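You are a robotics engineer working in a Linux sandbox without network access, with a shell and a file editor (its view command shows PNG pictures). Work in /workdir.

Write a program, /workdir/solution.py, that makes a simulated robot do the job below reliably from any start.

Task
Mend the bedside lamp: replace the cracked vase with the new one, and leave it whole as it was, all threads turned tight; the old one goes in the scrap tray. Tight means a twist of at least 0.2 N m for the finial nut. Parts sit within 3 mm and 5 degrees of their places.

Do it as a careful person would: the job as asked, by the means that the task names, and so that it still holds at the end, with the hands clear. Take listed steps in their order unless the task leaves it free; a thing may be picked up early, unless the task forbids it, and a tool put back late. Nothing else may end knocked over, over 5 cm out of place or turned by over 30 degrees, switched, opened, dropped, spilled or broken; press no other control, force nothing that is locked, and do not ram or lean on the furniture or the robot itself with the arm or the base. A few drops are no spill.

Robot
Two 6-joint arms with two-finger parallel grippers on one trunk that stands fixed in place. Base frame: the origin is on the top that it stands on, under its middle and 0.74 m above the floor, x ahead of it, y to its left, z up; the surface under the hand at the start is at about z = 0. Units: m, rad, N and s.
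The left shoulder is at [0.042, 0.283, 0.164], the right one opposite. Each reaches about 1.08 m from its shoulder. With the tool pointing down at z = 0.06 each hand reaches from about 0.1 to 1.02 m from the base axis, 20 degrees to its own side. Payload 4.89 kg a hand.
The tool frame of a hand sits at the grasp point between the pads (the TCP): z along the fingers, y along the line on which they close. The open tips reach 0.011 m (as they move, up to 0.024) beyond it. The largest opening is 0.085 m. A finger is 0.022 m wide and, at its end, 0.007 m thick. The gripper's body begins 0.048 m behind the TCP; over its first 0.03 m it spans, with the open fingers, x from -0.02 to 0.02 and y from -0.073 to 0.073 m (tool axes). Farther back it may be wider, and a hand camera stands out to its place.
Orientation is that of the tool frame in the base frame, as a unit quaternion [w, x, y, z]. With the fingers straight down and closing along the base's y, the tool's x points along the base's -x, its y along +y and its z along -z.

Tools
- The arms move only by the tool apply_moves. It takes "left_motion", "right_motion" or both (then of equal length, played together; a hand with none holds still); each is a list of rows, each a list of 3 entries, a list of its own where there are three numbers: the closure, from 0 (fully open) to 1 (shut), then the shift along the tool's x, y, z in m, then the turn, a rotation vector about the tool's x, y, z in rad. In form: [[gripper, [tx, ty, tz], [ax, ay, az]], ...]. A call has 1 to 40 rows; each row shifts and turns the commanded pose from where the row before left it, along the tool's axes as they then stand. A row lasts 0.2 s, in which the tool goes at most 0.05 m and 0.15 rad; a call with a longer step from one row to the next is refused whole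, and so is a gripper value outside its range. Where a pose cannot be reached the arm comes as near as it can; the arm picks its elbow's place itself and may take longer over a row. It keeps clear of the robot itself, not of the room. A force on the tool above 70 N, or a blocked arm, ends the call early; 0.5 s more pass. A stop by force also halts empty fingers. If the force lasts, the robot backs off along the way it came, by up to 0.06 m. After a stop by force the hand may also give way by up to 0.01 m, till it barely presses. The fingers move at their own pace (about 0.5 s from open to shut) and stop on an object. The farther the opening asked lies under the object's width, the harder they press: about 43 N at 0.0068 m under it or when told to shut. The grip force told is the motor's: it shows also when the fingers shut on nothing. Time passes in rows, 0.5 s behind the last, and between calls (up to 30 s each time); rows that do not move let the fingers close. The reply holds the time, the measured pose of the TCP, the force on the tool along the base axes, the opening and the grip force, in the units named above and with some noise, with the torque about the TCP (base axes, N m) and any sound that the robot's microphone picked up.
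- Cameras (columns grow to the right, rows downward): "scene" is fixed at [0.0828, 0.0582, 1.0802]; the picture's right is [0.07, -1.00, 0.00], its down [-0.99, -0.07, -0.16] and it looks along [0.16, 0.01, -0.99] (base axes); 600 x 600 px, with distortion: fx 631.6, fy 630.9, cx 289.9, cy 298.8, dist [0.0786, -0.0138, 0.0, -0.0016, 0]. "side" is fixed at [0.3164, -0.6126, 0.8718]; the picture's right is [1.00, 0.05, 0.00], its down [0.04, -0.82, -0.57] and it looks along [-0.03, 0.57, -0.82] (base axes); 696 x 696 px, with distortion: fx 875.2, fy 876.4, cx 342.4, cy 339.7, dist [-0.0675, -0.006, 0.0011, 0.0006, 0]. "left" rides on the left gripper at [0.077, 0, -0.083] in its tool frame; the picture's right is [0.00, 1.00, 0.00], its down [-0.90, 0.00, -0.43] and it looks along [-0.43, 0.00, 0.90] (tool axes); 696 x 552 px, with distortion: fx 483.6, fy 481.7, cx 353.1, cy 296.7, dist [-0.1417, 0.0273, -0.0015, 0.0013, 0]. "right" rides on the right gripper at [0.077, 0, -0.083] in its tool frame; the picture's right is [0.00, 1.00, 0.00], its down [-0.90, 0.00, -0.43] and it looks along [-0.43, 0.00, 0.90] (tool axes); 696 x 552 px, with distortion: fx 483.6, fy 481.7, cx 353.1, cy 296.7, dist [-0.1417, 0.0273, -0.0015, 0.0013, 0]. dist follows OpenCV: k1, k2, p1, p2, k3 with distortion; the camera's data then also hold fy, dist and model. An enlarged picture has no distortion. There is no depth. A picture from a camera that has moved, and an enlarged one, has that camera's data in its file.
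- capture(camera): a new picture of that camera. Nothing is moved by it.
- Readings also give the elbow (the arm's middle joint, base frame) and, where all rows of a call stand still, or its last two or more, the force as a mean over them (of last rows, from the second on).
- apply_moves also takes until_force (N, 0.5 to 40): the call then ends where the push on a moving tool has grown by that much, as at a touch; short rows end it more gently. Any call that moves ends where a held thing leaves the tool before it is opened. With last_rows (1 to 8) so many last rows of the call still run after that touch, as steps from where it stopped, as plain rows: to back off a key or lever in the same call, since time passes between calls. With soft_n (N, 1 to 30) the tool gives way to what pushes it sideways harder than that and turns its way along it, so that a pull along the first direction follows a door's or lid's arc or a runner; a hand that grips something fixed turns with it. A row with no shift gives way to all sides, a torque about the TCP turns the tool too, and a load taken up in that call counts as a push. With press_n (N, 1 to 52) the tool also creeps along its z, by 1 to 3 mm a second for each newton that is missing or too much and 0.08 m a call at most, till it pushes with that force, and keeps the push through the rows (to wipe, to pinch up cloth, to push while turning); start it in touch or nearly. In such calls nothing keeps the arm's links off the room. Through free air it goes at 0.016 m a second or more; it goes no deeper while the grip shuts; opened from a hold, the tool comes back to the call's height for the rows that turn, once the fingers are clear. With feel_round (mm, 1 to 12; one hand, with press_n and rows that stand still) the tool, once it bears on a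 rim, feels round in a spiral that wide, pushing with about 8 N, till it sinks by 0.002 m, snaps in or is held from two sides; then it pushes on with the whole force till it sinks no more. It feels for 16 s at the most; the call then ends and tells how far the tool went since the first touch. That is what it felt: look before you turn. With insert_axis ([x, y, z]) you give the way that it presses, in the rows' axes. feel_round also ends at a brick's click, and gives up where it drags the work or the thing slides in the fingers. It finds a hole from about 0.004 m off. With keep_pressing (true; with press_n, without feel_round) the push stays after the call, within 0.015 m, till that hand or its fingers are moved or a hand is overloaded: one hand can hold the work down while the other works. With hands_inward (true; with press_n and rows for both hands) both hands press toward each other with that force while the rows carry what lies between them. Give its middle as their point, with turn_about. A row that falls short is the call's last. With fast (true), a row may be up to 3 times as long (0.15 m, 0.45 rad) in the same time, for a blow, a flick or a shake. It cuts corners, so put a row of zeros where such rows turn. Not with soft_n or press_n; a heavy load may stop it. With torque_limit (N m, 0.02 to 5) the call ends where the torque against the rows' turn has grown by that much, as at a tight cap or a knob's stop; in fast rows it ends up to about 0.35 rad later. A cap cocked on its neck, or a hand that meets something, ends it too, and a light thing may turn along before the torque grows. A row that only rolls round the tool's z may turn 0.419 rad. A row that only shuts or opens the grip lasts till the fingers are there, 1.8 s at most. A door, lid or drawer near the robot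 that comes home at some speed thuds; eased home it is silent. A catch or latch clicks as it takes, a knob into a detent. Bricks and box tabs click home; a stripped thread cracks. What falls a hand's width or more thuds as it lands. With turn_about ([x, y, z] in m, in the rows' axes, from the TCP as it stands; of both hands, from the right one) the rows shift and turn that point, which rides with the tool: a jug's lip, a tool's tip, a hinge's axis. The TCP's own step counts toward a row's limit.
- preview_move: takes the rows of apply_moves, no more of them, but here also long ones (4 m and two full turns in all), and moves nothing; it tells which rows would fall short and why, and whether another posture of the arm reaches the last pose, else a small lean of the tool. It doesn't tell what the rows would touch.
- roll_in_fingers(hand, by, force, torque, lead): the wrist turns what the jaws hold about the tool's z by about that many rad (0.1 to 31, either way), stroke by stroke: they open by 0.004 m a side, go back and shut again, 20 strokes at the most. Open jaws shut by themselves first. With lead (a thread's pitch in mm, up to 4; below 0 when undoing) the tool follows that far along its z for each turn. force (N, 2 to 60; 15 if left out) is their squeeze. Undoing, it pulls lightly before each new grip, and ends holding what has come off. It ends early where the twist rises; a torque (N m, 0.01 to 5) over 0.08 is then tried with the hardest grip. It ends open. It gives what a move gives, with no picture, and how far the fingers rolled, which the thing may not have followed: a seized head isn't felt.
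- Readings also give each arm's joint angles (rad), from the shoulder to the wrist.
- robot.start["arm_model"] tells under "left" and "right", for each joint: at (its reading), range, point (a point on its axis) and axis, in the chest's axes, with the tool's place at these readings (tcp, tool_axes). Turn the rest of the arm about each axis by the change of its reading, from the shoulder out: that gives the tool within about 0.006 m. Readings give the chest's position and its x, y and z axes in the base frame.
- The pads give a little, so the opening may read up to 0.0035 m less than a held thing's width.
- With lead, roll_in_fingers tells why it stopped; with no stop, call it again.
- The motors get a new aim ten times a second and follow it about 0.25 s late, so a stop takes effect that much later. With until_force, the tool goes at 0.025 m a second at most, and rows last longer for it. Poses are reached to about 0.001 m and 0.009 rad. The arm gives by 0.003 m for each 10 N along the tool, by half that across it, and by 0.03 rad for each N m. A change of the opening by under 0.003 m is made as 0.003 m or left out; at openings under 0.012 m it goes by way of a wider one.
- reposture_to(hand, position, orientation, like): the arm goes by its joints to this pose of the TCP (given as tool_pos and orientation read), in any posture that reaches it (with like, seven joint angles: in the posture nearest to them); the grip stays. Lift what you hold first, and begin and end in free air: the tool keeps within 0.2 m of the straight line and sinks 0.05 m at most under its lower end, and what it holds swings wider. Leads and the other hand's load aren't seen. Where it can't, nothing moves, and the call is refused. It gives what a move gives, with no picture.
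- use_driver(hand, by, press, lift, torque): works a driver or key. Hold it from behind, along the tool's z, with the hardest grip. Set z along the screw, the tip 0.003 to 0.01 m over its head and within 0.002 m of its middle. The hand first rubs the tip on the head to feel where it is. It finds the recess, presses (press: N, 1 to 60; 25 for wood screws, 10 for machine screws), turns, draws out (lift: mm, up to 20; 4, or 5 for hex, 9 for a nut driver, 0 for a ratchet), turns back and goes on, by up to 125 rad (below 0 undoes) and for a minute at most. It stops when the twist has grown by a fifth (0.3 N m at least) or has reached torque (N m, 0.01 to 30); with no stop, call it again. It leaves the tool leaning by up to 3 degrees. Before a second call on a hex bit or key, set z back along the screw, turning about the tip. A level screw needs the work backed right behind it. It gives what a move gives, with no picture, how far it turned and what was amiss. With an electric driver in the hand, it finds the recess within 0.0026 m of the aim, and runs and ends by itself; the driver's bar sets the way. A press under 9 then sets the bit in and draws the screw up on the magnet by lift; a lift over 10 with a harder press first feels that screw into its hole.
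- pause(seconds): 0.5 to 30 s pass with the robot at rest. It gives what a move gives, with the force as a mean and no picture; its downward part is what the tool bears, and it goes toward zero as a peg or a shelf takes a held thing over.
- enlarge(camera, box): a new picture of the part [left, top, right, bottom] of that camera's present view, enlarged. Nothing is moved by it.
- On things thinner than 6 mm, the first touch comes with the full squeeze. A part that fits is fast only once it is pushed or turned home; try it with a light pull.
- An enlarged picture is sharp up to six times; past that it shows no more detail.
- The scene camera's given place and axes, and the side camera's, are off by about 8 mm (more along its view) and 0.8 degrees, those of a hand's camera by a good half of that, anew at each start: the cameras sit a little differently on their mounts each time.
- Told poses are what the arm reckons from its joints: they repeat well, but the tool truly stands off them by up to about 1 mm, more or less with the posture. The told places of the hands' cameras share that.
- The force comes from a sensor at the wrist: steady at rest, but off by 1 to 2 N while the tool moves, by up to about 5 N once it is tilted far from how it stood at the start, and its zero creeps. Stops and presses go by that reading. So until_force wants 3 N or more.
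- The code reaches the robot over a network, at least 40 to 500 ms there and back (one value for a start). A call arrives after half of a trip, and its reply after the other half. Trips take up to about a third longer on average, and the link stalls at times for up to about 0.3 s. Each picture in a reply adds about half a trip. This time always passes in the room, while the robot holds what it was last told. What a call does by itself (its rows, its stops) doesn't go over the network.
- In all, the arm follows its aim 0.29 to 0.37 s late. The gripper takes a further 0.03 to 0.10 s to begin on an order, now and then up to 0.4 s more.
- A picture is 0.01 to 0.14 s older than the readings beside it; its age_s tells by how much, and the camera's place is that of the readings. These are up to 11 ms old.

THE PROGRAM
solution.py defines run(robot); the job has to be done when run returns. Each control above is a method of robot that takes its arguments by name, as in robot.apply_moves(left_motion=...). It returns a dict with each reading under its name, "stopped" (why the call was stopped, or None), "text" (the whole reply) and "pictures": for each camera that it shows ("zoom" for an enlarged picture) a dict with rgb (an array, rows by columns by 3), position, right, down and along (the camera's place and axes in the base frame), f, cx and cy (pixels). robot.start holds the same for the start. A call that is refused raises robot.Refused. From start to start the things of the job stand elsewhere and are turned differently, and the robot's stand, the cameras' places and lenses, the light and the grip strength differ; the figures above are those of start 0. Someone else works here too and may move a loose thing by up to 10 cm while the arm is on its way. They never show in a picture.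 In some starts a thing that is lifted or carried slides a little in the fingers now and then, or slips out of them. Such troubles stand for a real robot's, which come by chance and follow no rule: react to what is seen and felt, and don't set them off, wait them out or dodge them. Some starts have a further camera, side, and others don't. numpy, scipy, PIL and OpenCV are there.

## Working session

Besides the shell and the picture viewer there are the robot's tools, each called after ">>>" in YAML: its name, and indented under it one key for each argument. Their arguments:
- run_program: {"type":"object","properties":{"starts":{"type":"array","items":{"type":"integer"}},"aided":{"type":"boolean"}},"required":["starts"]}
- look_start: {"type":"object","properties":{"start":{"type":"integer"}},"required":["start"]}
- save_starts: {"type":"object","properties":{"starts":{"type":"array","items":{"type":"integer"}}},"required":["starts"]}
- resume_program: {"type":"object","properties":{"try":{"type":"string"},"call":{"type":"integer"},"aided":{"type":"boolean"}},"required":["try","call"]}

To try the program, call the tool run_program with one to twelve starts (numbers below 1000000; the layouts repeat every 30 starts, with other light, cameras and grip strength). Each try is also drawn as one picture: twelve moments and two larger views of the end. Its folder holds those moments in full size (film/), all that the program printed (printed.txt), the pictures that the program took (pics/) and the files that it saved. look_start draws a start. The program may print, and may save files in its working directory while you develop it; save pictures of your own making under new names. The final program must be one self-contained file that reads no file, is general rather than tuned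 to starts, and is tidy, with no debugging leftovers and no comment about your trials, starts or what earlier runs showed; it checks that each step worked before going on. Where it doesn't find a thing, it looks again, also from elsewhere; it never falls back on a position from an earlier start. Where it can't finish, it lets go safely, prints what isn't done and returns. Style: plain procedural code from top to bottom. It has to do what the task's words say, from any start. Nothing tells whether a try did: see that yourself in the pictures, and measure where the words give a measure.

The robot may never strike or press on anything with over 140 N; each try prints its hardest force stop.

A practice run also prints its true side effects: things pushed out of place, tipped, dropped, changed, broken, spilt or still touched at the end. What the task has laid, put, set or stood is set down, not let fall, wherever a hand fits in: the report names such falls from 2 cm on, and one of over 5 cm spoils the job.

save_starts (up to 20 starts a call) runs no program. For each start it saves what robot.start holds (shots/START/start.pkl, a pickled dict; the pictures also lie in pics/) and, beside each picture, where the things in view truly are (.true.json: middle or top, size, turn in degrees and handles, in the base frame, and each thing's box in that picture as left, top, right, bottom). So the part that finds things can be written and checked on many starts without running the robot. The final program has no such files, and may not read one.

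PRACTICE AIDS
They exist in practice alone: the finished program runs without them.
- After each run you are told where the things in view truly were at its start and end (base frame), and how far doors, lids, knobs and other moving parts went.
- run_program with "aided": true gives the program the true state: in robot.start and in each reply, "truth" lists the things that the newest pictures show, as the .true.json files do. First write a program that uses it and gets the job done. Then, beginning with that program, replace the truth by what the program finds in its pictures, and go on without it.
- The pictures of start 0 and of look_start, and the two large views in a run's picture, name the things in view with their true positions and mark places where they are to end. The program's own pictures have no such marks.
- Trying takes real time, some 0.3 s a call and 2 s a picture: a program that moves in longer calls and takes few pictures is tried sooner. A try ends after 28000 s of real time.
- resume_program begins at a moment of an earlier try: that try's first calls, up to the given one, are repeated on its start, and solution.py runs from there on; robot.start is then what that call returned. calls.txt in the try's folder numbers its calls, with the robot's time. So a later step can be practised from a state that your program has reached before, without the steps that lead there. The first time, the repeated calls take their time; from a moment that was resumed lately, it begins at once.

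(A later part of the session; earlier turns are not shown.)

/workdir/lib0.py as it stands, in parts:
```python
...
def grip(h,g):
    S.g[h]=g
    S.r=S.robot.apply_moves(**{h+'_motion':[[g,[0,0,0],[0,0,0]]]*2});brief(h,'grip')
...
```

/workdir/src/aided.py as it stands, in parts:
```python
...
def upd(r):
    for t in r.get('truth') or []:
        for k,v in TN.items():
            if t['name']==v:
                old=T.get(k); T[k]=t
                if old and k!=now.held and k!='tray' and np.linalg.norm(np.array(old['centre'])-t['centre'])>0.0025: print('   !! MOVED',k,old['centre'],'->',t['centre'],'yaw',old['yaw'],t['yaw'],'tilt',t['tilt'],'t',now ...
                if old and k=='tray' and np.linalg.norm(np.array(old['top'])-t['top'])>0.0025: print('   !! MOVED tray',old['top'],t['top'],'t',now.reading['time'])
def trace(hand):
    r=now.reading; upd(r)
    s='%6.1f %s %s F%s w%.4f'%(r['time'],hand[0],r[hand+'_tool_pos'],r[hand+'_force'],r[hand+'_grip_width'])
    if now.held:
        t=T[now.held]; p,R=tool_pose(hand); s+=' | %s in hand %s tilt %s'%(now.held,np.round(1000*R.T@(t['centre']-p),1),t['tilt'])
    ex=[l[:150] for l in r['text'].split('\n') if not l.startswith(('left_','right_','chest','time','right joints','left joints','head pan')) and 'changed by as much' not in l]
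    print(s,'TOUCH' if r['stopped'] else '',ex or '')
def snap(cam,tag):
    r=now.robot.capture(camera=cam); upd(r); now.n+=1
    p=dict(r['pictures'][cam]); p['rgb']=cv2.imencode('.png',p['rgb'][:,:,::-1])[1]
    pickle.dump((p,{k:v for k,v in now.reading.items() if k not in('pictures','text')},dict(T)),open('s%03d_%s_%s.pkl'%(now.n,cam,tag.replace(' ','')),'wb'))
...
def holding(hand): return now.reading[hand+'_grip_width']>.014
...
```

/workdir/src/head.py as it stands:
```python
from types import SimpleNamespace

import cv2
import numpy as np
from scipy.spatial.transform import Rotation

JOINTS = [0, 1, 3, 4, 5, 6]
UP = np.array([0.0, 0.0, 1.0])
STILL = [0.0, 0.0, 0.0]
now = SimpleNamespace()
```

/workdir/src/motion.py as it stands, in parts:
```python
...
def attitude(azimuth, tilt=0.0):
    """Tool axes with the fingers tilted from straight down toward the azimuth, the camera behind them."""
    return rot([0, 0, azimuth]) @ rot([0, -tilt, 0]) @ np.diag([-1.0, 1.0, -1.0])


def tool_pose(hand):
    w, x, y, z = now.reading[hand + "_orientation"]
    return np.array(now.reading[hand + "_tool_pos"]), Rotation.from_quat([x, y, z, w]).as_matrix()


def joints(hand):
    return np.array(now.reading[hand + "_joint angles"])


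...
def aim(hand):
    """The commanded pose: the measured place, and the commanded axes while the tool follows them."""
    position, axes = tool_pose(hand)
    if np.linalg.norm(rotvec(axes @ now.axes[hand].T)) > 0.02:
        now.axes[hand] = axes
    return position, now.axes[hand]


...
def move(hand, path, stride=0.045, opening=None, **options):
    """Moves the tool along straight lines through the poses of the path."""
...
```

```bash
cd /workdir && cat src/aided.py; cat m.py; cat summ.py; nproc; free -g
```

```text
import pickle
TN={'finial':'finial nut','shade':'pleated bedside shade','diffuser':'opal diffuser','cap':'brass vase cap','old vase':'cracked vase','new vase':'new vase','foot':'weighted lamp foot','tray':'old scrap','leaflet':'leaflet'}
HT={'finial':.030,'shade':.096,'diffuser':.070,'cap':.014,'old vase':.085,'new vase':.085,'foot':.219}
RAD={'finial':.0135,'shade':.087,'diffuser':.024,'cap':.021,'old vase':.0285,'new vase':.0285}
SEAT={'finial':.209,'shade':.113,'diffuser':.123,'cap':.109,'old vase':.024,'new vase':.024}
TILT=0.68
# tilt, height of the grip point on the part, its place in the tool frame (x, z), opening
GRIP={'finial':(0,.011,0,.016,.045),'shade':(0,.096,0,.0140,.036),'diffuser':(TILT,.030,0,.008,.085),'cap':(.45,.005,.005,.0205,.075),'old vase':(TILT,.032,0,.010,.085),'new vase':(TILT,.032,0,.010,.085)}
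T={}
def upd(r):
    for t in r.get('truth') or []:
        for k,v in TN.items():
            if t['name']==v:
                old=T.get(k); T[k]=t
                if old and k!=now.held and k!='tray' and np.linalg.norm(np.array(old['centre'])-t['centre'])>0.0025: print('   !! MOVED',k,old['centre'],'->',t['centre'],'yaw',old['yaw'],t['yaw'],'tilt',t['tilt'],'t',now.reading['time'])
                if old and k=='tray' and np.linalg.norm(np.array(old['top'])-t['top'])>0.0025: print('   !! MOVED tray',old['top'],t['top'],'t',now.reading['time'])
def trace(hand):
    r=now.reading; upd(r)
    s='%6.1f %s %s F%s w%.4f'%(r['time'],hand[0],r[hand+'_tool_pos'],r[hand+'_force'],r[hand+'_grip_width'])
    if now.held:
        t=T[now.held]; p,R=tool_pose(hand); s+=' | %s in hand %s tilt %s'%(now.held,np.round(1000*R.T@(t['centre']-p),1),t['tilt'])
    ex=[l[:150] for l in r['text'].split('\n') if not l.startswith(('left_','right_','chest','time','right joints','left joints','head pan')) and 'changed by as much' not in l]
    print(s,'TOUCH' if r['stopped'] else '',ex or '')
def snap(cam,tag):
    r=now.robot.capture(camera=cam); upd(r); now.n+=1
    p=dict(r['pictures'][cam]); p['rgb']=cv2.imencode('.png',p['rgb'][:,:,::-1])[1]
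    pickle.dump((p,{k:v for k,v in now.reading.items() if k not in('pictures','text')},dict(T)),open('s%03d_%s_%s.pkl'%(now.n,cam,tag.replace(' ','')),'wb'))
def base(name):
    c=np.array(T[name]['centre']); return c-[0,0,HT[name]/2]
def obstacles(skip):
    out=[]
    for k in RAD:
        if k in T and k not in skip:
            b=base(k); out.append((b[0],b[1],RAD[k],b[2]+HT[k]))
    if 'foot' not in skip: out+=[(*now.L[:2],0.066,0.024),(*now.L[:2],0.006,0.219)]
    if 'tray' not in skip: out.append((*T['tray']['top'][:2],0.095,0.03))
    if 'leaflet' in T:
        c=np.array(T['leaflet']['centre']); a=np.radians(T['leaflet']['yaw']+90); u=heading(a); v=heading(a+np.pi/2)
        for i in np.linspace(-.2,.2,15):
            for j in (0.015,.045,.075,.105,.14,.18): out.append((*(c+u*(j-.096)+v*i)[:2],.022,min(.265,(j+.015)*1.75)))
    return np.array(out)
HAND=np.array([(0,.05,.008,.012),(0,-.05,.008,.012),(0,.055,-.035,.02),(0,-.055,-.035,.02),(0,.05,-.07,.023),(0,-.05,-.07,.023),(0,0,-.08,.033),(0,0,-.115,.04),(0,0,-.16,.042),(0,0,-.2,.05),(.085,0,-.097,.028),(.055,0,-.125,.02)])
def clearance(hand,q,p,R,obs):
    P,A,_,_=arm_chain(hand,q)
    sp=[np.c_[HAND[:,:3]@R.T+p,HAND[:,3]]]
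    for a,b,r,n in ((P[2],P[3],.05,8),(P[3]+.15*(P[3]-P[4]),P[4],.065,3),(P[4],P[5],.065,2)):
        sp.append(np.c_[np.linspace(a,b,n),np.full(n,r)])
    sp=np.vstack(sp)
    d=np.linalg.norm(sp[:,None,:2]-obs[None,:,:2],axis=2)-obs[None,:,2]; dz=sp[:,None,2]-obs[None,:,3]
    return (np.where((d<0)&(dz<0),np.maximum(d,dz),np.hypot(np.maximum(d,0),np.maximum(dz,0)))-sp[:,3:4]).min()
def grasp_pose(name,b,az,tilt=None):
    t,hgt,x,z,_=GRIP[name]; R=attitude(az,t if tilt is None else tilt)
    return b+hgt*UP-R@[x,0,z],R
def above(pose,z): return np.r_[pose[0][:2],z],pose[1]
def back(pose,d): return pose[0]-d*pose[1][:,2],pose[1]
def room(hand,poses,obs):
    q=now.home[hand]; c=1
    for p,R in poses:
        q=solve_arm(hand,p,R,q)
        if q is None: return -1
        c=min(c,clearance(hand,q,p,R,obs))
    return c
def natural(hand,b): return np.arctan2(b[1]-(.42 if hand=='left' else -.42),b[0]-.06)
def choose_az(hand,name,b,skip,pref,tilt=None,azs=None):
    obs=obstacles(skip); c=[]
    for az in (azs if azs is not None else np.arange(-1,3.3,.2) if hand=='right' else np.arange(-3,1.2,.2)):
        g=grasp_pose(name,b,az,tilt); r=room(hand,[g,back(g,.09)],obs)
        if r>0.004: c.append((min(r,.025)*60-abs(az-pref),az,r))
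    for _,az,r in sorted(c,reverse=True)[:12]:
        g=grasp_pose(name,b,az,tilt)
        if reachable(hand,[above(aim(hand),.36),above(back(g,.09),.33),back(g,.09),g,above(g,.33)]):
            print('az',name,round(az,2),'room',round(r,3)); return az
def travel(hand,pose,z,opening=None):
    a=aim(hand); path=[above(a,max(z,a[0][2])),above(pose,max(z,pose[0][2])),pose]
    if a[0][2]>=z: path=path[1:]
    return move(hand,path,opening=opening)
def take(hand,name,az,tilt=None):
    for k in range(4):
        b=base(name); g=grasp_pose(name,b,az,tilt)
        travel(hand,back(g,.08),.30 if k==0 or np.linalg.norm(back(g,.08)[0]-aim(hand)[0])>.03 else 0,GRIP[name][4]); snap(hand,'pre_'+name)
        if np.linalg.norm(base(name)-b)<.002: break
    move(hand,[g],stride=.03); settle(hand,g,.0007)
    set_fingers(hand,0); now.held=name; trace(hand); snap(hand,'grip_'+name)
    return g
def lift(hand,name,z):
    a=aim(hand); d=z-base(name)[2]
    move(hand,[(a[0]+min(d,.03)*UP,a[1])],stride=.015)
    if not holding(hand): raise Lost
    if d>.03: move(hand,[(a[0]+d*UP,a[1])],stride=.03)
def holding(hand): return now.reading[hand+'_grip_width']>.014
class Lost(Exception): pass
def put(hand,name,b,az,tilt=None):
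    g=grasp_pose(name,b,az,tilt); z=grasp_pose(name,b*0+.235,az,tilt)[0][2]
    if not holding(hand): raise Lost
    travel(hand,above(g,g[0][2]+.012),z)
    snap(hand,'carried_'+name)
    if not holding(hand): raise Lost
    if not lower_to_touch(hand,.025): print('NO TOUCH'); raise Lost
    set_fingers(hand,GRIP[name][4]); now.held=None
    move(hand,[back(aim(hand),.08)]); snap(hand,'put_'+name)
def park(hand,name):
    obs=obstacles([name]); c=[]
    for x in np.arange(.14,.62,.04):
        for y in np.arange(-.66,.1,.04):
            d=(np.hypot(obs[:,0]-x,obs[:,1]-y)-obs[:,2]).min()-RAD[name]
            rl=np.hypot(x-now.L[0],y-now.L[1])
            lane=np.array([x,y,0])-now.L; al=-lane@heading(now.az); la=abs(lane@heading(now.az+np.pi/2))
            if np.hypot(x-.06,y+.42)<(.40 if GRIP[name][0] else .33) or np.hypot(x,y)<.18: continue
            if name in('shade','diffuser') and al<.42 and la<.2: continue
            if d>.05: c.append((rl-2*min(d,.09),x,y))
    for _,x,y in sorted(c)[:15]:
        b=np.array([x,y,0]); az=choose_az(hand,name,b,[name],now.az if GRIP[name][0] else now.lastaz,azs=None if GRIP[name][0] else [now.lastaz])
        if az is not None: return b,az
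def thread(hand,name,az):
    top=.219 if name!='shade' else .219-.08
    g=grasp_pose(name,now.L+(top+.008)*UP,az)
    if not holding(hand): raise Lost
    travel(hand,g,grasp_pose(name,now.L+.24*UP,az)[0][2])
    if not holding(hand): raise Lost
    g=(g[0]+np.r_[(now.L-base(name))[:2]+(tool_pose(hand)[0]-g[0])[:2],0],g[1]); settle(hand,g); snap(hand,'over_'+name)
    if name=='finial': return g
    for dx,dy in [(0,0),(1.3,0),(-1.3,0),(0,1.3),(0,-1.3),(2.6,0),(-2.6,0),(1.3,1.3),(-1.3,-1.3),(1.3,-1.3),(-1.3,1.3)]:
        g1=(g[0]+heading(az)*dx/1000+heading(az+np.pi/2)*dy/1000,g[1]); settle(hand,g1)
        if not lower_to_touch(hand,.022): break
        move(hand,[g1])
    else: raise Lost
    for k in range(6):
        d=base(name)[2]-SEAT[name]
        if d<.0015: break
        a=aim(hand); move(hand,[(a[0]-(d+.006)*UP,a[1])],stride=.005,until_force=5,soft_n=2)
    print('seated',T[name])
    set_fingers(hand,GRIP[name][4]); now.held=None
    move(hand,[back(aim(hand),.08)]); snap(hand,'on_'+name)
def spin(hand,angle,grip,lead=0.0):
    n=int(np.ceil(abs(angle)/.41)); return [[grip,[0,0,lead*angle/n/2/np.pi],[0,0,angle/n]]]*n
def run(robot):
    now.robot=robot; now.reading=robot.start; now.grip={'left':0.,'right':0.}; now.held=None; now.n=0; T.clear()
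    now.axes={h:attitude(0) for h in now.grip}; now.home={h:joints(h) for h in now.grip}; upd(robot.start)
    h='right'; now.L=np.r_[T['finial']['centre'][:2],0]
    try: job(h)
    except Exception as e:
        import traceback; print(traceback.format_exc()[-400:]); print('LOST',now.held); now.reading=robot.pause(seconds=3); trace(h); snap('scene','lost'); snap(h,'lost'); print(T[now.held] if now.held else '')
def job(h):
    L=now.L
    move('left',[(np.array([.06,.42,.47])+.52*heading(a),attitude(a-.25)) for a in (.3,.8,1.3,1.8)])
    now.home[h]=solve_arm(h,np.array([.35,-.1,.3]),attitude(1.2,.3),now.home[h])
    move(h,[(np.array([.36,-.3,.5]),attitude(0))]); snap(h,'survey'); snap('scene','survey')
    move(h,[(np.array([.3,.1,.5]),attitude(0))]); snap(h,'survey')
    for az,t in ((-1.1,0),(0,0),(1.57,0),(3.1,0)):
        R=attitude(az,t); move(h,[(L+.265*UP,R)]); snap(h,'cal')
    move(h,[(L+.265*UP,attitude(1.57))]); move(h,[(L+.25*UP,attitude(1.3,TILT))]); snap(h,'cal')
    move(h,[(L+.265*UP,attitude(0))])
    play(h,spin(h,2.85-joints(h)[6],closure(.045)))
    g=(grasp_pose('finial',L+.209*UP,0)[0],aim(h)[1]); move(h,[g],stride=.02); settle(h,g)
    now.held='finial'
    for k in range(12):
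        play(h,[[1.,STILL,STILL]]+spin(h,-5.7,1.,.0015)+[[1.,[0,0,-.002],STILL]])
        if now.reading[h+'_force'][2]>-2.5: break
        play(h,[[1.,[0,0,.002],STILL],[closure(.038),STILL,STILL]]+spin(h,5.7,closure(.038)))
    snap(h,'grip_finial'); lift(h,'finial',.235)
    a=aim(h); az0=np.arctan2(-a[1][1,0],-a[1][0,0]); play(h,spin(h,joints(h)[0]-1.2-joints(h)[6],1.)); a=aim(h); now.lastaz=np.arctan2(-a[1][1,0],-a[1][0,0])
    now.az=choose_az(h,'old vase',L+.024*UP,list(RAD)[:5]+['foot'],1.25)
    P={}
    P['finial']=park(h,'finial'); put(h,'finial',*P['finial'])
    now.lastaz=np.pi/2; take(h,'shade',np.pi/2); lift(h,'shade',.235); P['shade']=park(h,'shade'); put(h,'shade',*P['shade'])
    for n in ('diffuser','cap'):
        take(h,n,now.az); lift(h,n,.232); P[n]=park(h,n); put(h,n,*P[n])
    n='old vase'; take(h,n,now.az); lift(h,n,.232); b=np.array(T['tray']['top']); put(h,n,b,choose_az(h,n,b,[n,'tray'],now.az))
    n='new vase'; az=choose_az(h,n,base(n),[n],now.az)
    if az is None:
        GRIP['x']=GRIP[n]; top=(0,.08,0,.008,.07); GRIP[n]=top
        hh=h; az=choose_az(h,n,base(n),[n],now.az); print('STAGE',az)
        if az is None:
            travel(h,(np.array([.35,-.35,.35]),attitude(1.2)),.35); hh='left'
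            move(hh,[(np.array([.06,.42,.47])+.52*heading(a),attitude(a-.25)) for a in (1.3,.8,.3,-.4)]); now.home[hh]=joints(hh)
            az=choose_az(hh,n,base(n),[n],-1.2)
        if az is None: raise Lost
        take(hh,n,az); lift(hh,n,.04)
        obs=obstacles([n]); c=[]
        for x in np.arange(.2,.42,.03):
            for y in np.arange(-.1,.25,.03):
                d=(np.hypot(obs[:,0]-x,obs[:,1]-y)-obs[:,2]).min()
                if d>.06 and np.hypot(x-.06,y-.42)>.3: c.append((np.hypot(x-.25,y+.05),x,y))
        for _,x,y in sorted(c):
            b=np.array([x,y,0]); GRIP[n]=GRIP['x']; g=grasp_pose(n,b,1.8); ok=room(h,[g,back(g,.09)],obs)>.01; GRIP[n]=top
            az=choose_az(hh,n,b,[n],az) if ok else az
            if ok and az is not None: break
        put(hh,n,b,az); GRIP[n]=GRIP['x']
        if hh=='left':
            travel(hh,(np.array([.06,.42,.47])+.52*heading(-.4),attitude(-.65)),.4)
            move(hh,[(np.array([.06,.42,.47])+.52*heading(a),attitude(a-.25)) for a in (.3,.8,1.3,1.8)])
        az=choose_az(h,n,base(n),[n],now.az)
    P[n]=(None,az)
    for n in ('new vase','cap','diffuser','shade','finial'):
        az=P[n][1]; raz=now.az
        if n=='shade':
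            raz=np.pi/2; az=raz+wrap(np.radians(T[n]['yaw']+90),2*np.pi/3)
        if n=='finial': raz=az
        if n in ('cap','diffuser'): az=choose_az(h,n,base(n),[n],az)
        take(h,n,az); lift(h,n,.1); g=thread(h,n,raz)
    play(h,spin(h,-2.85-joints(h)[6],1.)); settle(h,(g[0],aim(h)[1]))
    lower_to_touch(h,.02,4)
    for k in range(10):
        play(h,[[1.,STILL,STILL]]+spin(h,5.7,1.,.0015),**(dict(press_n=5) if k<1 else dict(torque_limit=.3)))
        print(T['finial'],T['foot']['yaw'],T['shade']['yaw'],now.reading[h+'_wrist_torque'])
        if now.reading['stopped']: break
        play(h,[[closure(.038),STILL,STILL]]+spin(h,-2.85-joints(h)[6],closure(.038)))
    set_fingers(h,.05); now.held=None; move(h,[back(aim(h),.1)]); snap(h,'end')
import cv2,numpy as np,sys
d=sys.argv[1];ns=sys.argv[2:]
c=2 if len(ns)<=4 else 3
ims=[]
for n in ns:
    im=cv2.imread(f'{d}/{n}.png'); s=min(640/im.shape[1],508/im.shape[0]); im=cv2.resize(im,None,fx=s,fy=s,interpolation=cv2.INTER_AREA)
    o=np.zeros((508,640,3),np.uint8); o[:im.shape[0],:im.shape[1]]=im[:508,:640]
    cv2.putText(o,n.split('/')[-1],(5,20),0,0.6,(0,255,255),2); ims.append(o)
while len(ims)%c: ims.append(ims[0]*0)
cv2.imwrite('/workdir/v/a.png',np.vstack([np.hstack(ims[i:i+c]) for i in range(0,len(ims),c)]))
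import json,pickle,numpy as np,glob
def truth(s):
    th={}
    for f in glob.glob(f'shots/{s}/pics/*.true.json'):
        for t in json.load(open(f))['things']: th[t['name']]=t
    return th
if __name__=='__main__':
  sizes=set()
  for s in range(30):
    th=truth(s)
    st=pickle.load(open(f'shots/{s}/start.pkl','rb'))
    g=lambda n:(th[n].get('centre',th[n].get('top'))[:2],th[n]['yaw']) if n in th else None
    for n,t in th.items(): sizes.add((n,tuple(t['size'])))
    print(s,'side' in st['pictures'],'lamp',g('finial nut'),'new',g('new vase'),'tray',g('old scrap'),'leaf',g('leaflet'),'f',st['pictures']['left']['f'],st['pictures']['right']['f'],st['pictures']['left']['rgb'].shape, st['arm_model']['left']['point'][0],st['arm_model']['right']['point'][0])
  for x in sorted(sizes): print(x)
2
               total        used        free      shared  buff/cache   available
Mem:               3           0           3           0           0           3
Swap:              0           0           0
```

```bash
cd /workdir && grep -n "old vase" runs/011_start1/printed.txt | cut -c1-330 | head -30; echo; grep -n "old vase" runs/011_start11/printed.txt | cut -c1-330 | head -30; ls runs/011_start1 | head -80
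```

```text
31:az old vase 1.2 room 0.051
75: 158.8 r [0.3225, -0.0059, 0.065] F[0.1, -0.1, 3.7] w0.0569 | old vase in hand [-6.2 -0.2  2.5] tilt 0  
76: 160.0 r [0.3226, -0.0059, 0.094] F[0.7, 1.0, -0.8] w0.0569 | old vase in hand [-6.2 -0.1  2.5] tilt 0  
77: 162.0 r [0.3223, -0.0058, 0.2729] F[0.7, 0.9, 0.4] w0.0000 | old vase in hand [124.9  -1.3 163.8] tilt 0 TOUCH ['stopped in row 6 (right hand): the held thing left the tool; the commanded pose is now the measured one']
78:az old vase 1.2 room 0.093
80:    n='old vase'; take(h,n,now.az); lift(h,n,.232); b=np.array(T['tray']['top']); put(h,n,b,choose_az(h,n,b,[n,'tray'],now.az))
87:LOST old vase
88: 165.6 r [0.3223, -0.0059, 0.2729] F[0.5, 1.1, 0.6] w0.0000 | old vase in hand [124.8  -1.3 163.9] tilt 0  

29:az old vase 1.2 room 0.1
73: 180.2 r [0.2726, 0.094, 0.0647] F[-1.4, -0.6, -1.9] w0.0570 | old vase in hand [-6.5 -0.1  2.3] tilt 0  
74: 181.9 r [0.2723, 0.094, 0.0946] F[-0.8, -0.1, -3.7] w0.0570 | old vase in hand [-6.  -0.3  3. ] tilt 0  
75: 184.0 r [0.2723, 0.0952, 0.2353] F[-6.3, -3.2, -1.0] w0.0093 | old vase in hand [100.9  -0.6 134.9] tilt 0 TOUCH ['stopped in row 6 (right hand): the held thing left the tool; the commanded pose is now the measured one']
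76:az old vase 1.2 room 0.09
78:    n='old vase'; take(h,n,now.az); lift(h,n,.232); b=np.array(T['tray']['top']); put(h,n,b,choose_az(h,n,b,[n,'tray'],now.az))
85:LOST old vase
86: 188.1 r [0.2723, 0.0952, 0.2353] F[-1.4, 3.4, -1.9] w0.0093 | old vase in hand [100.9  -0.6 134.9] tilt 0  
calls.txt
film
film.png
pics
printed.txt
s001_right_survey.pkl
s002_scene_survey.pkl
s003_right_survey.pkl
s004_right_cal.pkl
s005_right_cal.pkl
s006_right_cal.pkl
s007_right_cal.pkl
s008_right_cal.pkl
s009_right_grip_finial.pkl
s010_right_carried_finial.pkl
s011_right_put_finial.pkl
s012_right_pre_shade.pkl
s013_right_grip_shade.pkl
s014_right_carried_shade.pkl
s015_right_put_shade.pkl
s016_right_pre_diffuser.pkl
s017_right_grip_diffuser.pkl
s018_right_carried_diffuser.pkl
s019_right_put_diffuser.pkl
s020_right_pre_cap.pkl
s021_right_grip_cap.pkl
s022_right_carried_cap.pkl
s023_right_put_cap.pkl
s024_right_pre_oldvase.pkl
s025_right_grip_oldvase.pkl
s026_scene_lost.pkl
s027_right_lost.pkl
solution.py
```

```bash
cd /workdir && cat > an.py <<'E'
import re,sys,glob,numpy as np
for s in range(1,13):
    L=open(f'runs/011_start{s}/printed.txt').read().split('\n')
    cur=None;seq=[];out=[]
    for l in L:
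        m=re.search(r'^\s*([\d.]+) . (\[.*?\]) F(\[.*?\]) w([\d.]+) \| (.*?) in hand \[(.*?)\] tilt (\S+)',l)
        if m:
            n=m.group(5); v=np.array(m.group(6).split(),float); t=float(m.group(7)); 
            if n!=cur: 
                if seq: out.append((cur,seq))
                cur=n; seq=[]
            seq.append((float(m.group(1)),v,t,'TOUCH' in l))
        elif re.search(r'^\s*[\d.]+ [rl] \[',l):
            if seq: out.append((cur,seq))
            cur=None; seq=[]
    if seq: out.append((cur,seq))
    print('== start',s)
    for n,seq in out:
        if n=='finial' and len(seq)>12: continue
        print('  %-9s'%n,' '.join('%s%.1f/%.0f'%('T' if tt else '',np.linalg.norm(v-seq[0][1]),t) for _,v,t,tt in seq))
E
python3 an.py
```

```text
== start 1
  shade     0.0/0 0.3/0 0.4/0 1.0/0 T0.9/0 0.9/0
  diffuser  0.0/0 0.3/0 0.5/0 0.6/0 T0.4/0 0.3/0
  cap       0.0/0 0.4/0 0.5/0 0.4/0 T0.6/0 0.6/0
  old vase  0.0/0 0.1/0 T207.9/0 207.9/0
== start 2
  shade     0.0/0 0.7/0 0.6/0 1.1/0 T0.9/0 0.9/0
  diffuser  0.0/0 0.6/0 0.4/0 12.4/0 T8.9/0 8.8/0
  cap       0.0/0 0.5/0 0.7/0 0.8/0 T0.7/0 0.6/0
  old vase  0.0/0 0.5/0 0.9/0 0.9/0 T1.0/0 1.0/0
  new vase  0.0/1 1.3/1 0.8/1 0.6/1 T0.5/0 0.7/0
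== start 3
  shade     0.0/0 0.7/0 0.6/0 0.7/0 T0.8/0 1.0/0
  diffuser  0.0/0 0.5/0 0.7/0 1.3/1 T1.4/1 1.4/0
  cap       0.0/0 1.2/0 1.2/1 0.7/1 T0.6/0 0.6/0
  old vase  0.0/0 0.4/0 0.3/0 0.2/0 T0.5/0 0.5/0
  new vase  0.0/0 1.1/0 1.1/0 0.8/0 0.7/0 0.6/0 T0.8/0 0.8/0
  cap       0.0/0 0.2/0 1.1/0 0.3/0 0.8/0 T1.0/0 1.0/0
  diffuser  0.0/0 1.0/0 0.4/0 0.7/0 0.6/0 0.9/0 0.5/0 0.7/0 T0.3/0 0.4/0
  shade     0.0/0 0.6/0 0.6/0 0.5/0 1.0/0 0.4/0 0.3/0 T0.5/0 0.6/0
== start 4
  shade     0.0/0 0.3/0 1.1/0 0.7/0 T0.4/0 0.4/0
  diffuser  0.0/0 0.2/0 0.2/0 0.8/0 T0.6/0 0.5/0
  cap       0.0/0 0.5/0 0.7/0 0.8/0 T0.6/0 0.6/0
  old vase  0.0/0 0.7/0 0.5/0 0.4/0 T0.5/0 0.5/0
  new vase  0.0/0 0.1/0 0.2/0 0.8/0 0.6/0 0.5/0 T0.4/0 0.4/0
  cap       0.0/0 0.1/0 0.6/0 0.4/0 0.5/0 0.6/0 0.4/0 T0.1/0 0.1/0
  diffuser  0.0/0 0.1/0 0.3/0 1.1/0 1.1/0 1.0/0 0.9/0 0.4/0 1.1/0 1.0/0 0.5/0 T0.8/0 0.9/0
  shade     0.0/0 1.1/0 0.5/0 0.5/0 0.9/0 0.8/0 0.8/0 0.9/0 0.5/0 1.1/0 0.9/0 T0.9/0 0.9/0
== start 5
  shade     0.0/0 0.2/0 0.9/0 0.7/0 T0.2/0 1.2/0
  diffuser  0.0/0 0.4/0 0.6/0 0.7/0 T0.9/0 0.9/0
  cap       0.0/0 0.3/0 0.6/0 0.5/0 T0.8/0 0.8/0
  old vase  0.0/0 0.5/0 1.0/0 0.8/0 T0.9/0 0.7/0
  new vase  0.0/0 0.3/0 0.3/0 1.0/0 0.6/0 1.4/0 0.9/0 T0.9/0 0.9/0
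  cap       0.0/0 0.7/0 0.4/0 0.6/0 0.9/0 0.9/0 T0.7/0 0.7/0
  diffuser  0.0/0 0.5/0 1.2/0 0.4/0 0.6/0 0.7/0 0.9/0 1.0/0 1.1/0 1.0/0 1.1/0 T0.4/0 0.4/0
  shade     0.0/0 0.1/0 1.1/0 0.6/0 0.7/0 0.9/0 0.6/0 0.9/0 T0.3/0 0.8/0
== start 6
  shade     0.0/0 0.2/0 0.4/0 0.5/0 T0.6/0 0.8/0
  diffuser  0.0/0 1.2/0 0.8/0 1.1/0 T1.1/0 1.1/0
  cap       0.0/0 0.1/0 0.9/0 0.4/0 0.6/0 0.6/0
== start 7
  shade     0.0/0 0.5/0 0.6/0 0.5/0 T0.9/0 0.9/0
  diffuser  0.0/0 0.1/0 0.3/0 0.9/0 T0.5/0 0.4/0
  cap       0.0/0 0.7/0 0.8/0 0.5/0 T0.3/0 0.3/0
  old vase  0.0/0 0.2/0 0.9/0 1.1/1 T0.6/0 1.4/0
  new vase  0.0/0 0.8/0 1.2/0 0.2/0 1.0/0 0.6/0 T0.4/0 0.5/0
  cap       0.0/0 0.2/0 0.4/0 1.0/0 0.8/0 1.0/0 1.3/0 0.9/0 0.8/0 0.7/0 T0.9/0 0.9/0
  diffuser  0.0/0 0.2/0 0.5/0 0.5/0 0.5/0 0.6/0 1.4/1 T0.5/0 0.5/0
  shade     0.0/0 0.5/0 1.1/0 0.8/0 1.4/0 0.6/0 0.9/0 1.1/0 0.9/0 T1.1/0 1.1/0
== start 8
  shade     0.0/0 0.9/0 0.7/0 0.3/0 T0.3/0 0.3/0
  diffuser  0.0/0 0.5/0 0.6/0 1.1/0 T1.2/0 1.1/0
  cap       0.0/0 0.9/0 0.4/0 0.5/0 T0.3/0 0.3/0
  old vase  0.0/0 1.2/0 1.0/0 0.7/0 T0.6/0 0.5/0
  new vase  0.0/0 0.5/0 0.1/0 1.0/0 0.9/0 0.7/0 0.9/0 0.5/0 0.8/0 0.6/0 0.3/0 T0.3/0 T0.6/0 0.6/0
  cap       0.0/0 0.9/0 0.7/0 1.0/0 0.8/0 0.8/0 0.8/0 0.9/0 0.9/0 0.9/0 T0.3/1 0.3/1 0.1/1 0.3/1 T0.7/2 0.9/2 1.0/2 0.7/2 1.0/2 T0.7/2 0.5/2 1.1/2 0.8/2 0.7/2 T0.2/2 0.7/2 0.7/2 0.6/2 0.8/2 T0.7/2 0.7/2 0.8/2 0.8/2 0.8/2 T0.9/6 0.7/6 0.6/6 0.8/6 0.9/6 T0.2/5 1.0/6 0.6/6 0.6/6 0.6/6 T1.0/7 0.4/6 0.7/6 0.7/6 T1.0/6 0.4/6 0.7/6 0.7/6 0.6/6 T0.8/7 0.4/7 0.5/7 0.8/7 0.3/7 T0.9/6 0.5/7 1.2/7
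== start 9
  shade     0.0/0 0.2/0 0.5/0 0.7/0 T0.5/0 0.5/0
  diffuser  0.0/0 0.7/0 0.6/0 0.8/0 T0.7/0 0.7/0
  cap       0.0/0 0.3/0 1.0/0 0.7/0 T0.3/0 0.2/0
  old vase  0.0/0 0.8/0 0.8/0 0.5/0 T0.6/0 0.6/0
  new vase  0.0/0 0.8/0 0.9/0 0.4/0 0.7/0 0.2/0 1.3/0 T0.7/0 0.7/0
  cap       0.0/0 0.8/0 0.5/0 0.9/0 1.0/0 0.5/0 T0.5/0 0.5/0
  diffuser  0.0/0 0.8/0 1.0/0 0.5/0 1.0/0 0.8/0 0.9/0 0.5/0 1.1/0 0.8/0 T1.0/0 0.8/0 0.7/0 0.6/0 0.6/0 T1.1/0 0.6/0 0.9/0 0.6/0 0.5/0 0.6/0 T0.5/0 0.5/0
  shade     0.0/0 0.5/0 0.6/0 0.7/0 0.7/0 0.6/0 0.3/0 0.4/0 0.4/0 1.0/0 T0.8/0 0.8/0
== start 10
  shade     0.0/0 0.4/0 0.3/0 0.6/0 T0.3/0 0.4/0
  diffuser  0.0/0 1.1/0 0.8/0 0.5/0 1.0/0 0.9/0
== start 11
  shade     0.0/0 0.7/0 0.5/0 0.5/0 T0.1/0 0.9/0
  diffuser  0.0/0 0.8/0 0.9/0 0.3/0 T0.1/0 0.1/0
  cap       0.0/0 0.5/0 0.7/0 0.9/0 T0.7/0 0.7/0
  old vase  0.0/0 0.9/0 T170.6/0 170.6/0
== start 12
  shade     0.0/0 0.2/0 0.3/0 1.1/0 T0.8/0 0.9/0
  diffuser  0.0/0 0.7/0 0.3/0 1.2/0 T1.2/0 1.2/0
  cap       0.0/0 1.1/0 0.8/0 0.6/0 T0.4/0 0.4/0
  old vase  0.0/0 0.1/0 0.7/0 1.3/0 T1.1/0 0.6/0
  new vase  0.0/0 0.1/0 0.9/0 0.9/0 0.9/0 0.6/0 T1.0/0 1.0/0
  cap       0.0/0 0.8/0 0.1/0 0.4/0 0.7/0 0.8/0 T0.7/0 0.7/0
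  diffuser  0.0/0 0.4/0 0.5/0 1.2/0 0.7/0 1.1/0 1.3/0 T1.2/0 1.3/0
  shade     0.0/0 0.7/0 0.8/0 0.9/0 0.7/0 1.0/0 1.2/0 T1.3/0 1.3/0
```

```bash
cd /workdir && tail -20 runs/011_start1/printed.txt | cut -c1-400; tail -8 runs/011_start1/calls.txt; echo; sed -n '/diffuser in hand/p' runs/011_start2/printed.txt | cut -c1-250; grep -n "cap in hand" runs/009_start1/printed.txt | cut -c1-250; ls runs/010_start1; cat runs/010_start1/printed.txt | cut -c1-200 | head -40
```

```text
 151.1 r [0.1662, 0.0227, 0.0979] F[0.5, 0.8, 0.6] w0.0756  
 154.5 r [0.3046, -0.0517, 0.1272] F[0.5, 0.7, 1.0] w0.0852  
 155.9 r [0.3232, -0.0065, 0.0646] F[0.7, 0.8, 0.9] w0.0852  
 156.8 r [0.3226, -0.0057, 0.0646] F[0.5, 0.8, 1.0] w0.0852  
 158.8 r [0.3225, -0.0059, 0.065] F[0.1, -0.1, 3.7] w0.0569  
 158.8 r [0.3225, -0.0059, 0.065] F[0.1, -0.1, 3.7] w0.0569 | old vase in hand [-6.2 -0.2  2.5] tilt 0  
 160.0 r [0.3226, -0.0059, 0.094] F[0.7, 1.0, -0.8] w0.0569 | old vase in hand [-6.2 -0.1  2.5] tilt 0  
 162.0 r [0.3223, -0.0058, 0.2729] F[0.7, 0.9, 0.4] w0.0000 | old vase in hand [124.9  -1.3 163.8] tilt 0 TOUCH ['stopped in row 6 (right hand): the held thing left the tool; the commanded pose is now the measured one']
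az old vase 1.2 room 0.093
ne 326, in job
    n='old vase'; take(h,n,now.az); lift(h,n,.232); b=np.array(T['tray']['top']); put(h,n,b,choose_az(h,n,b,[n,'tray'],now.az))
                                                                                  ~~~^^^^^^^^^^^^^^^^^^^^^^^^^^^^^^^^^^^^^^^^^^
  File "solution.py", line 252, in put
    if not holding(hand): raise Lost
                          ^^^^^^^^^^
<run_path>.Lost

LOST old vase
 165.6 r [0.3223, -0.0059, 0.2729] F[0.5, 1.1, 0.6] w0.0000 | old vase in hand [124.8  -1.3 163.9] tilt 0  
{'name': 'cracked vase', 'centre': [0.326, 0.0, 0.067], 'size': [0.057, 0.054, 0.085], 'yaw': -109.0, 'tilt': 0, 'foot_top_z': [0.024, 0.109]}
95 158.8 s apply_moves
96 158.9 s capture
97 160.0 s apply_moves
98 162.0 s apply_moves
99 162.1 s preview_move
100 165.6 s pause
101 165.7 s capture
102 165.8 s capture

 133.0 r [0.223, 0.0455, 0.1594] F[-0.7, -1.1, 1.8] w0.0480 | diffuser in hand [-3.7  0.1  4.8] tilt 0  
 134.7 r [0.2229, 0.0454, 0.1899] F[-0.9, -0.9, 0.4] w0.0480 | diffuser in hand [-3.4  0.1  5.3] tilt 0  
 136.2 r [0.223, 0.0454, 0.2678] F[-0.6, -1.1, 0.4] w0.0480 | diffuser in hand [-3.5  0.2  5.1] tilt 0  
 141.2 r [0.4598, -0.4638, 0.0488] F[-0.8, -1.4, 1.3] w0.0472 | diffuser in hand [ 4.6 -0.3 14. ] tilt 0  
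 142.9 r [0.4599, -0.4637, 0.0453] F[-0.5, -1.6, 2.0] w0.0456 | diffuser in hand [ 2.5 -0.2 11.2] tilt 0 TOUCH 
 144.4 r [0.4599, -0.4635, 0.0452] F[-0.4, -1.0, 1.6] w0.0848 | diffuser in hand [ 2.6 -0.3 11. ] tilt 0  
59: 136.8 r [0.3214, -0.0096, 0.1362] F[-2.6, -1.5, 4.1] w0.0413 | cap in hand [ 4.8  0.1 22.1] tilt 1  
60: 138.0 r [0.3206, -0.0096, 0.1638] F[-4.0, 0.9, -1.3] w0.0404 | cap in hand [ 4.9 -0.7 22.8] tilt 4  
61: 139.5 r [0.3224, -0.0097, 0.2612] F[0.5, 0.8, 0.6] w0.0019 | cap in hand [101.7 -75.  236. ] tilt 143 TOUCH ['heard: thud, thud', 'stopped in row 4 (right hand): the held thing left the tool; the commanded pose is now the measured one']
64: 143.2 r [0.3224, -0.0097, 0.2612] F[0.3, 0.6, 0.4] w0.0000 | cap in hand [101.7 -75.  236. ] tilt 143  
calls.txt
film
film.png
pics
printed.txt
solution.py
GRIP 1.2 (0.68, 0.0065, 0.0045, 0.0215, 0.06)
 135.3 r [0.3209, -0.009, 0.1347] F[0.5, 1.1, 1.1] w0.0604  
 136.2 r [0.3225, -0.0091, 0.1358] F[0.6, 1.0, 0.9] w0.0604  
 137.1 r [0.3218, -0.0096, 0.1347] F[0.7, 1.0, 0.6] w0.0604  
 138.0 r [0.3205, -0.0098, 0.1356] F[0.8, 0.9, 0.8] w0.0604  
 140.0 r [0.3205, -0.01, 0.1371] F[0.3, 0.8, 3.8] w0.0408  
 140.0 r [0.3205, -0.01, 0.1371] F[0.3, 0.8, 3.8] w0.0408 | cap in hand [ 4.  -0.3 23.9] tilt 1  
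 141.5 r [0.3217, -0.009, 0.1629] F[-5.7, -7.9, 12.0] w0.0100 | cap in hand [22.2  0.1 42.4] tilt 0 TOUCH ['stopped in row 2 (right hand): the held thing left the tool; the commanded pose is now the m
[0.325, 0.0, 0.116] -96.0
 142.6 r [0.3215, -0.0097, 0.1483] F[-1.9, 0.2, 31.6] w0.0100 | cap in hand [13.1  0.3 31.3] tilt 0  
 144.5 r [0.3216, -0.0099, 0.1483] F[0.4, 0.9, 1.0] w0.0604 | cap in hand [12.9  0.5 31.4] tilt 0  
[0.325, 0.0, 0.116] -96.0
GRIP 1.2 (0.68, 0.0065, 0.007, 0.0195, 0.06)
 145.6 r [0.3213, -0.0063, 0.1229] F[0.3, 1.1, 0.9] w0.0604  
 146.5 r [0.323, -0.0059, 0.1351] F[0.6, 1.1, 0.6] w0.0604  
 147.4 r [0.3221, -0.0063, 0.135] F[0.5, 1.0, 0.3] w0.0604  
 148.4 r [0.3226, -0.0072, 0.1347] F[0.4, 1.2, 0.9] w0.0604  
 150.3 r [0.323, -0.0069, 0.1347] F[0.6, 1.1, 0.9] w0.0420  
 150.3 r [0.323, -0.0069, 0.1347] F[0.6, 1.1, 0.9] w0.0420 | cap in hand [ 5.9 -0.3 19.3] tilt 0  
 151.6 r [0.3225, -0.0062, 0.1656] F[0.6, 1.1, 0.1] w0.0420 | cap in hand [ 6.4 -0.1 18.7] tilt 0  
[0.325, 0.0, 0.147] -97.0
 152.8 r [0.3226, -0.0061, 0.1366] F[0.7, 0.5, 0.9] w0.0420 | cap in hand [ 5.8  0.3 19.2] tilt 0  
 154.1 r [0.3226, -0.0061, 0.1365] F[0.6, 0.6, 1.1] w0.0607 | cap in hand [ 7.8 -0.1 20.1] tilt 0  
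[0.325, 0.0, 0.116] -97.0
GRIP 1.2 (0.45, 0.005, 0.005, 0.0205, 0.06)
 155.4 r [0.3225, -0.0042, 0.1341] F[0.6, 0.5, 0.8] w0.0607  
 156.3 r [0.324, -0.0043, 0.1349] F[0.3, 0.8, 0.6] w0.0607  
 157.2 r [0.324, -0.0043, 0.1349] F[0.3, 0.6, 0.5] w0.0607  
 158.1 r [0.3234, -0.0035, 0.1338] F[0.2, 0.6, 0.2] w0.0607  
 159.4 r [0.3234, -0.0035, 0.1339] F[0.4, 0.9, 0.6] w0.0415  
 159.4 r [0.3234, -0.0035, 0.1339] F[0.4, 0.9, 0.6] w0.0415 | cap in hand [ 4.4 -0.2 17.8] tilt 0  
 160.7 r [0.3231, -0.0039, 0.1647] F[0.7, 0.7, -0.4] w0.0415 | cap in hand [ 3.8 -0.4 17.8] tilt 0  
[0.325, 0.0, 0.147] -97.0
 161.8 r [0.3236, -0.0043, 0.1358] F[0.5, 0.7, -0.2] w0.0415 | cap in hand [ 3.7  0.3 18. ] tilt 0  
 163.1 r [0.323, -0.0049, 0.1358] F[0.6, 0.7, 0.5] w0.0607 | cap in hand [ 4.7 -0.4 19.7] tilt 0  
[0.325, -0.001, 0.116] -98.0
GRIP 1.2 (0.68, 0.005, 0.003, 0.012, 0.06)
 164.4 r [0.3239, -0.0044, 0.1253] F[0.9, 0.4, 1.2] w0.0607  
 165.3 r [0.3225, -0.0051, 0.1247] F[0.9, 0.7, 1.0] w0.0607  
 166.2 r [0.3233, -0.0046, 0.1258] F[1.0, 1.1, 0.6] w0.0607  
```

```bash
cd /workdir && cat > sm.py <<'E'
import cv2,numpy as np,sys,glob,pickle
def load(f):
    p,r,T=pickle.load(open(f,'rb')); p=dict(p); p['rgb']=cv2.imdecode(p['rgb'],1)[:,:,::-1].copy(); return p,r,T
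def sheet(ims,c=3,W=640,H=508,out='/workdir/v/a.png'):
    o=[]
    for n,im in ims:
        s=min(W/im.shape[1],H/im.shape[0]); im=cv2.resize(im,None,fx=s,fy=s,interpolation=cv2.INTER_AREA if s<1 else cv2.INTER_CUBIC)
        t=np.zeros((H,W,3),np.uint8); t[:im.shape[0],:im.shape[1]]=im[:H,:W,::-1]; cv2.putText(t,n,(5,16),0,0.5,(0,255,255),1); o.append(t)
    while len(o)%c: o.append(o[0]*0)
    cv2.imwrite(out,np.vstack([np.hstack(o[i:i+c]) for i in range(0,len(o),c)]))
if __name__=='__main__':
    fs=[f for a in sys.argv[1:] for f in sorted(glob.glob(a))]
    n=len(fs); c=2 if n<=4 else 3 if n<=9 else 4
    sheet([(f[5:-4],load(f)[0]['rgb']) for f in fs],c,*((640,508) if n<=9 else (480,381)))
E
ls runs/011_start3/*.pkl | sed 's/.*\///' | tr '\n' ' '; python3 sm.py 'runs/011_start3/s02[89]*' 'runs/011_start3/s03*' 
```

```text
s001_right_survey.pkl s002_scene_survey.pkl s003_right_survey.pkl s004_right_cal.pkl s005_right_cal.pkl s006_right_cal.pkl s007_right_cal.pkl s008_right_cal.pkl s009_right_grip_finial.pkl s010_right_carried_finial.pkl s011_right_put_finial.pkl s012_right_pre_shade.pkl s013_right_grip_shade.pkl s014_right_carried_shade.pkl s015_right_put_shade.pkl s016_right_pre_diffuser.pkl s017_right_grip_diffuser.pkl s018_right_carried_diffuser.pkl s019_right_put_diffuser.pkl s020_right_pre_cap.pkl s021_right_grip_cap.pkl s022_right_carried_cap.pkl s023_right_put_cap.pkl s024_right_pre_oldvase.pkl s025_right_grip_oldvase.pkl s026_right_carried_oldvase.pkl s027_right_put_oldvase.pkl s028_right_pre_newvase.pkl s029_right_grip_newvase.pkl s030_right_over_newvase.pkl s031_right_on_newvase.pkl s032_right_pre_cap.pkl s033_right_grip_cap.pkl s034_right_over_cap.pkl s035_right_on_cap.pkl s036_right_pre_diffuser.pkl s037_right_grip_diffuser.pkl s038_right_over_diffuser.pkl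 s039_right_on_diffuser.pkl s040_right_pre_shade.pkl s041_right_grip_shade.pkl s042_right_over_shade.pkl s043_right_on_shade.pkl s044_right_pre_finial.pkl s045_right_grip_finial.pkl s046_right_over_finial.pkl s047_right_end.pkl 
```

View /workdir/v/a.png

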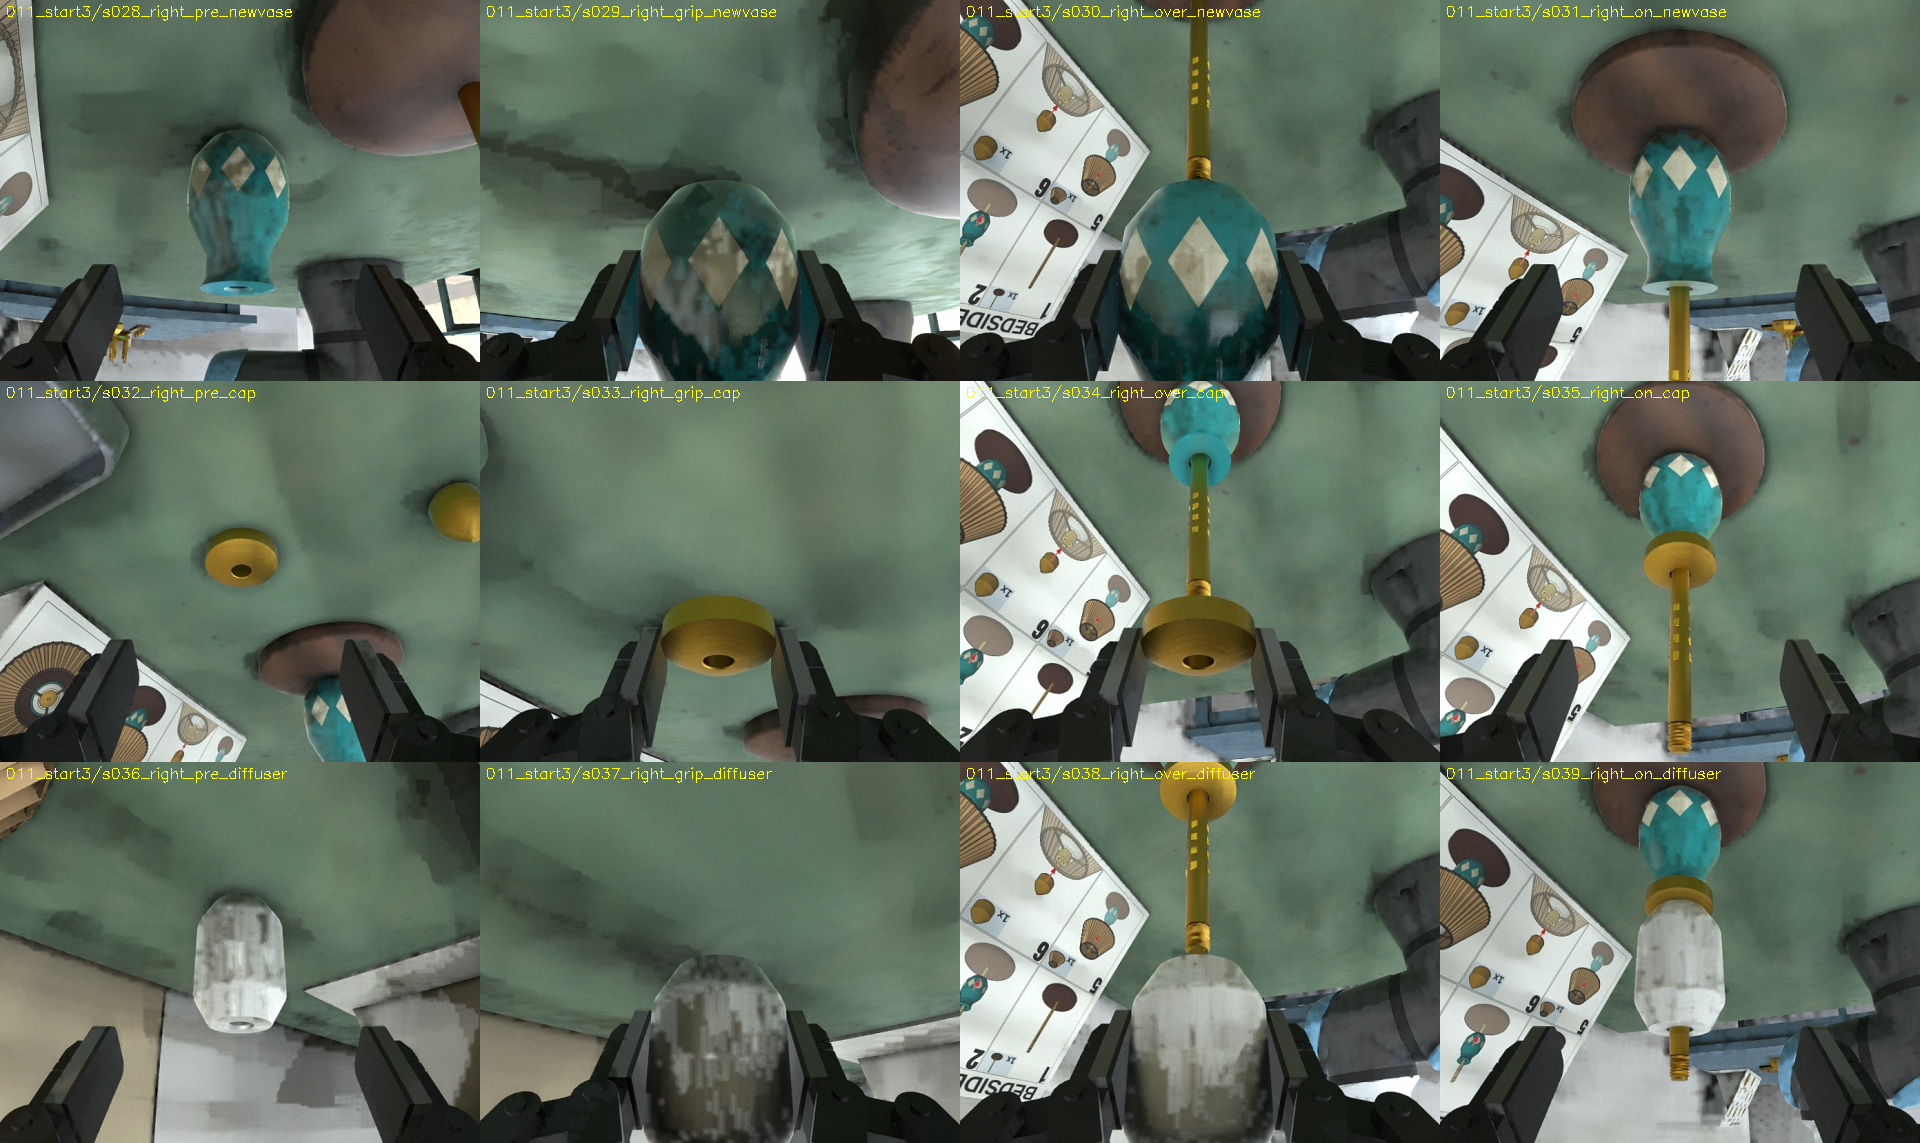

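```bash
cd /workdir && cat > src/y.py <<'E'
def job(h):
    now.held='old vase'; now.grip[h]=1.; now.axes[h]=tool_pose(h)[1]
    for k in range(12):
        a=aim(h); move(h,[(a[0]+.015*UP,a[1])],stride=.03)
        if not holding(h): break
    now.reading=now.robot.pause(seconds=1); trace(h); snap(h,'end')
def run(robot):
    now.robot=robot; now.reading=robot.start; now.grip={'left':0.,'right':0.}; now.held=None; now.n=0; T.clear()
    now.axes={h:attitude(0) for h in now.grip}; now.home={h:joints(h) for h in now.grip}; upd(robot.start); snap('right','a')
    job('right')
E
cat src/head.py src/motion.py src/aided.py src/y.py > solution.py
```

```text
(no output)
```

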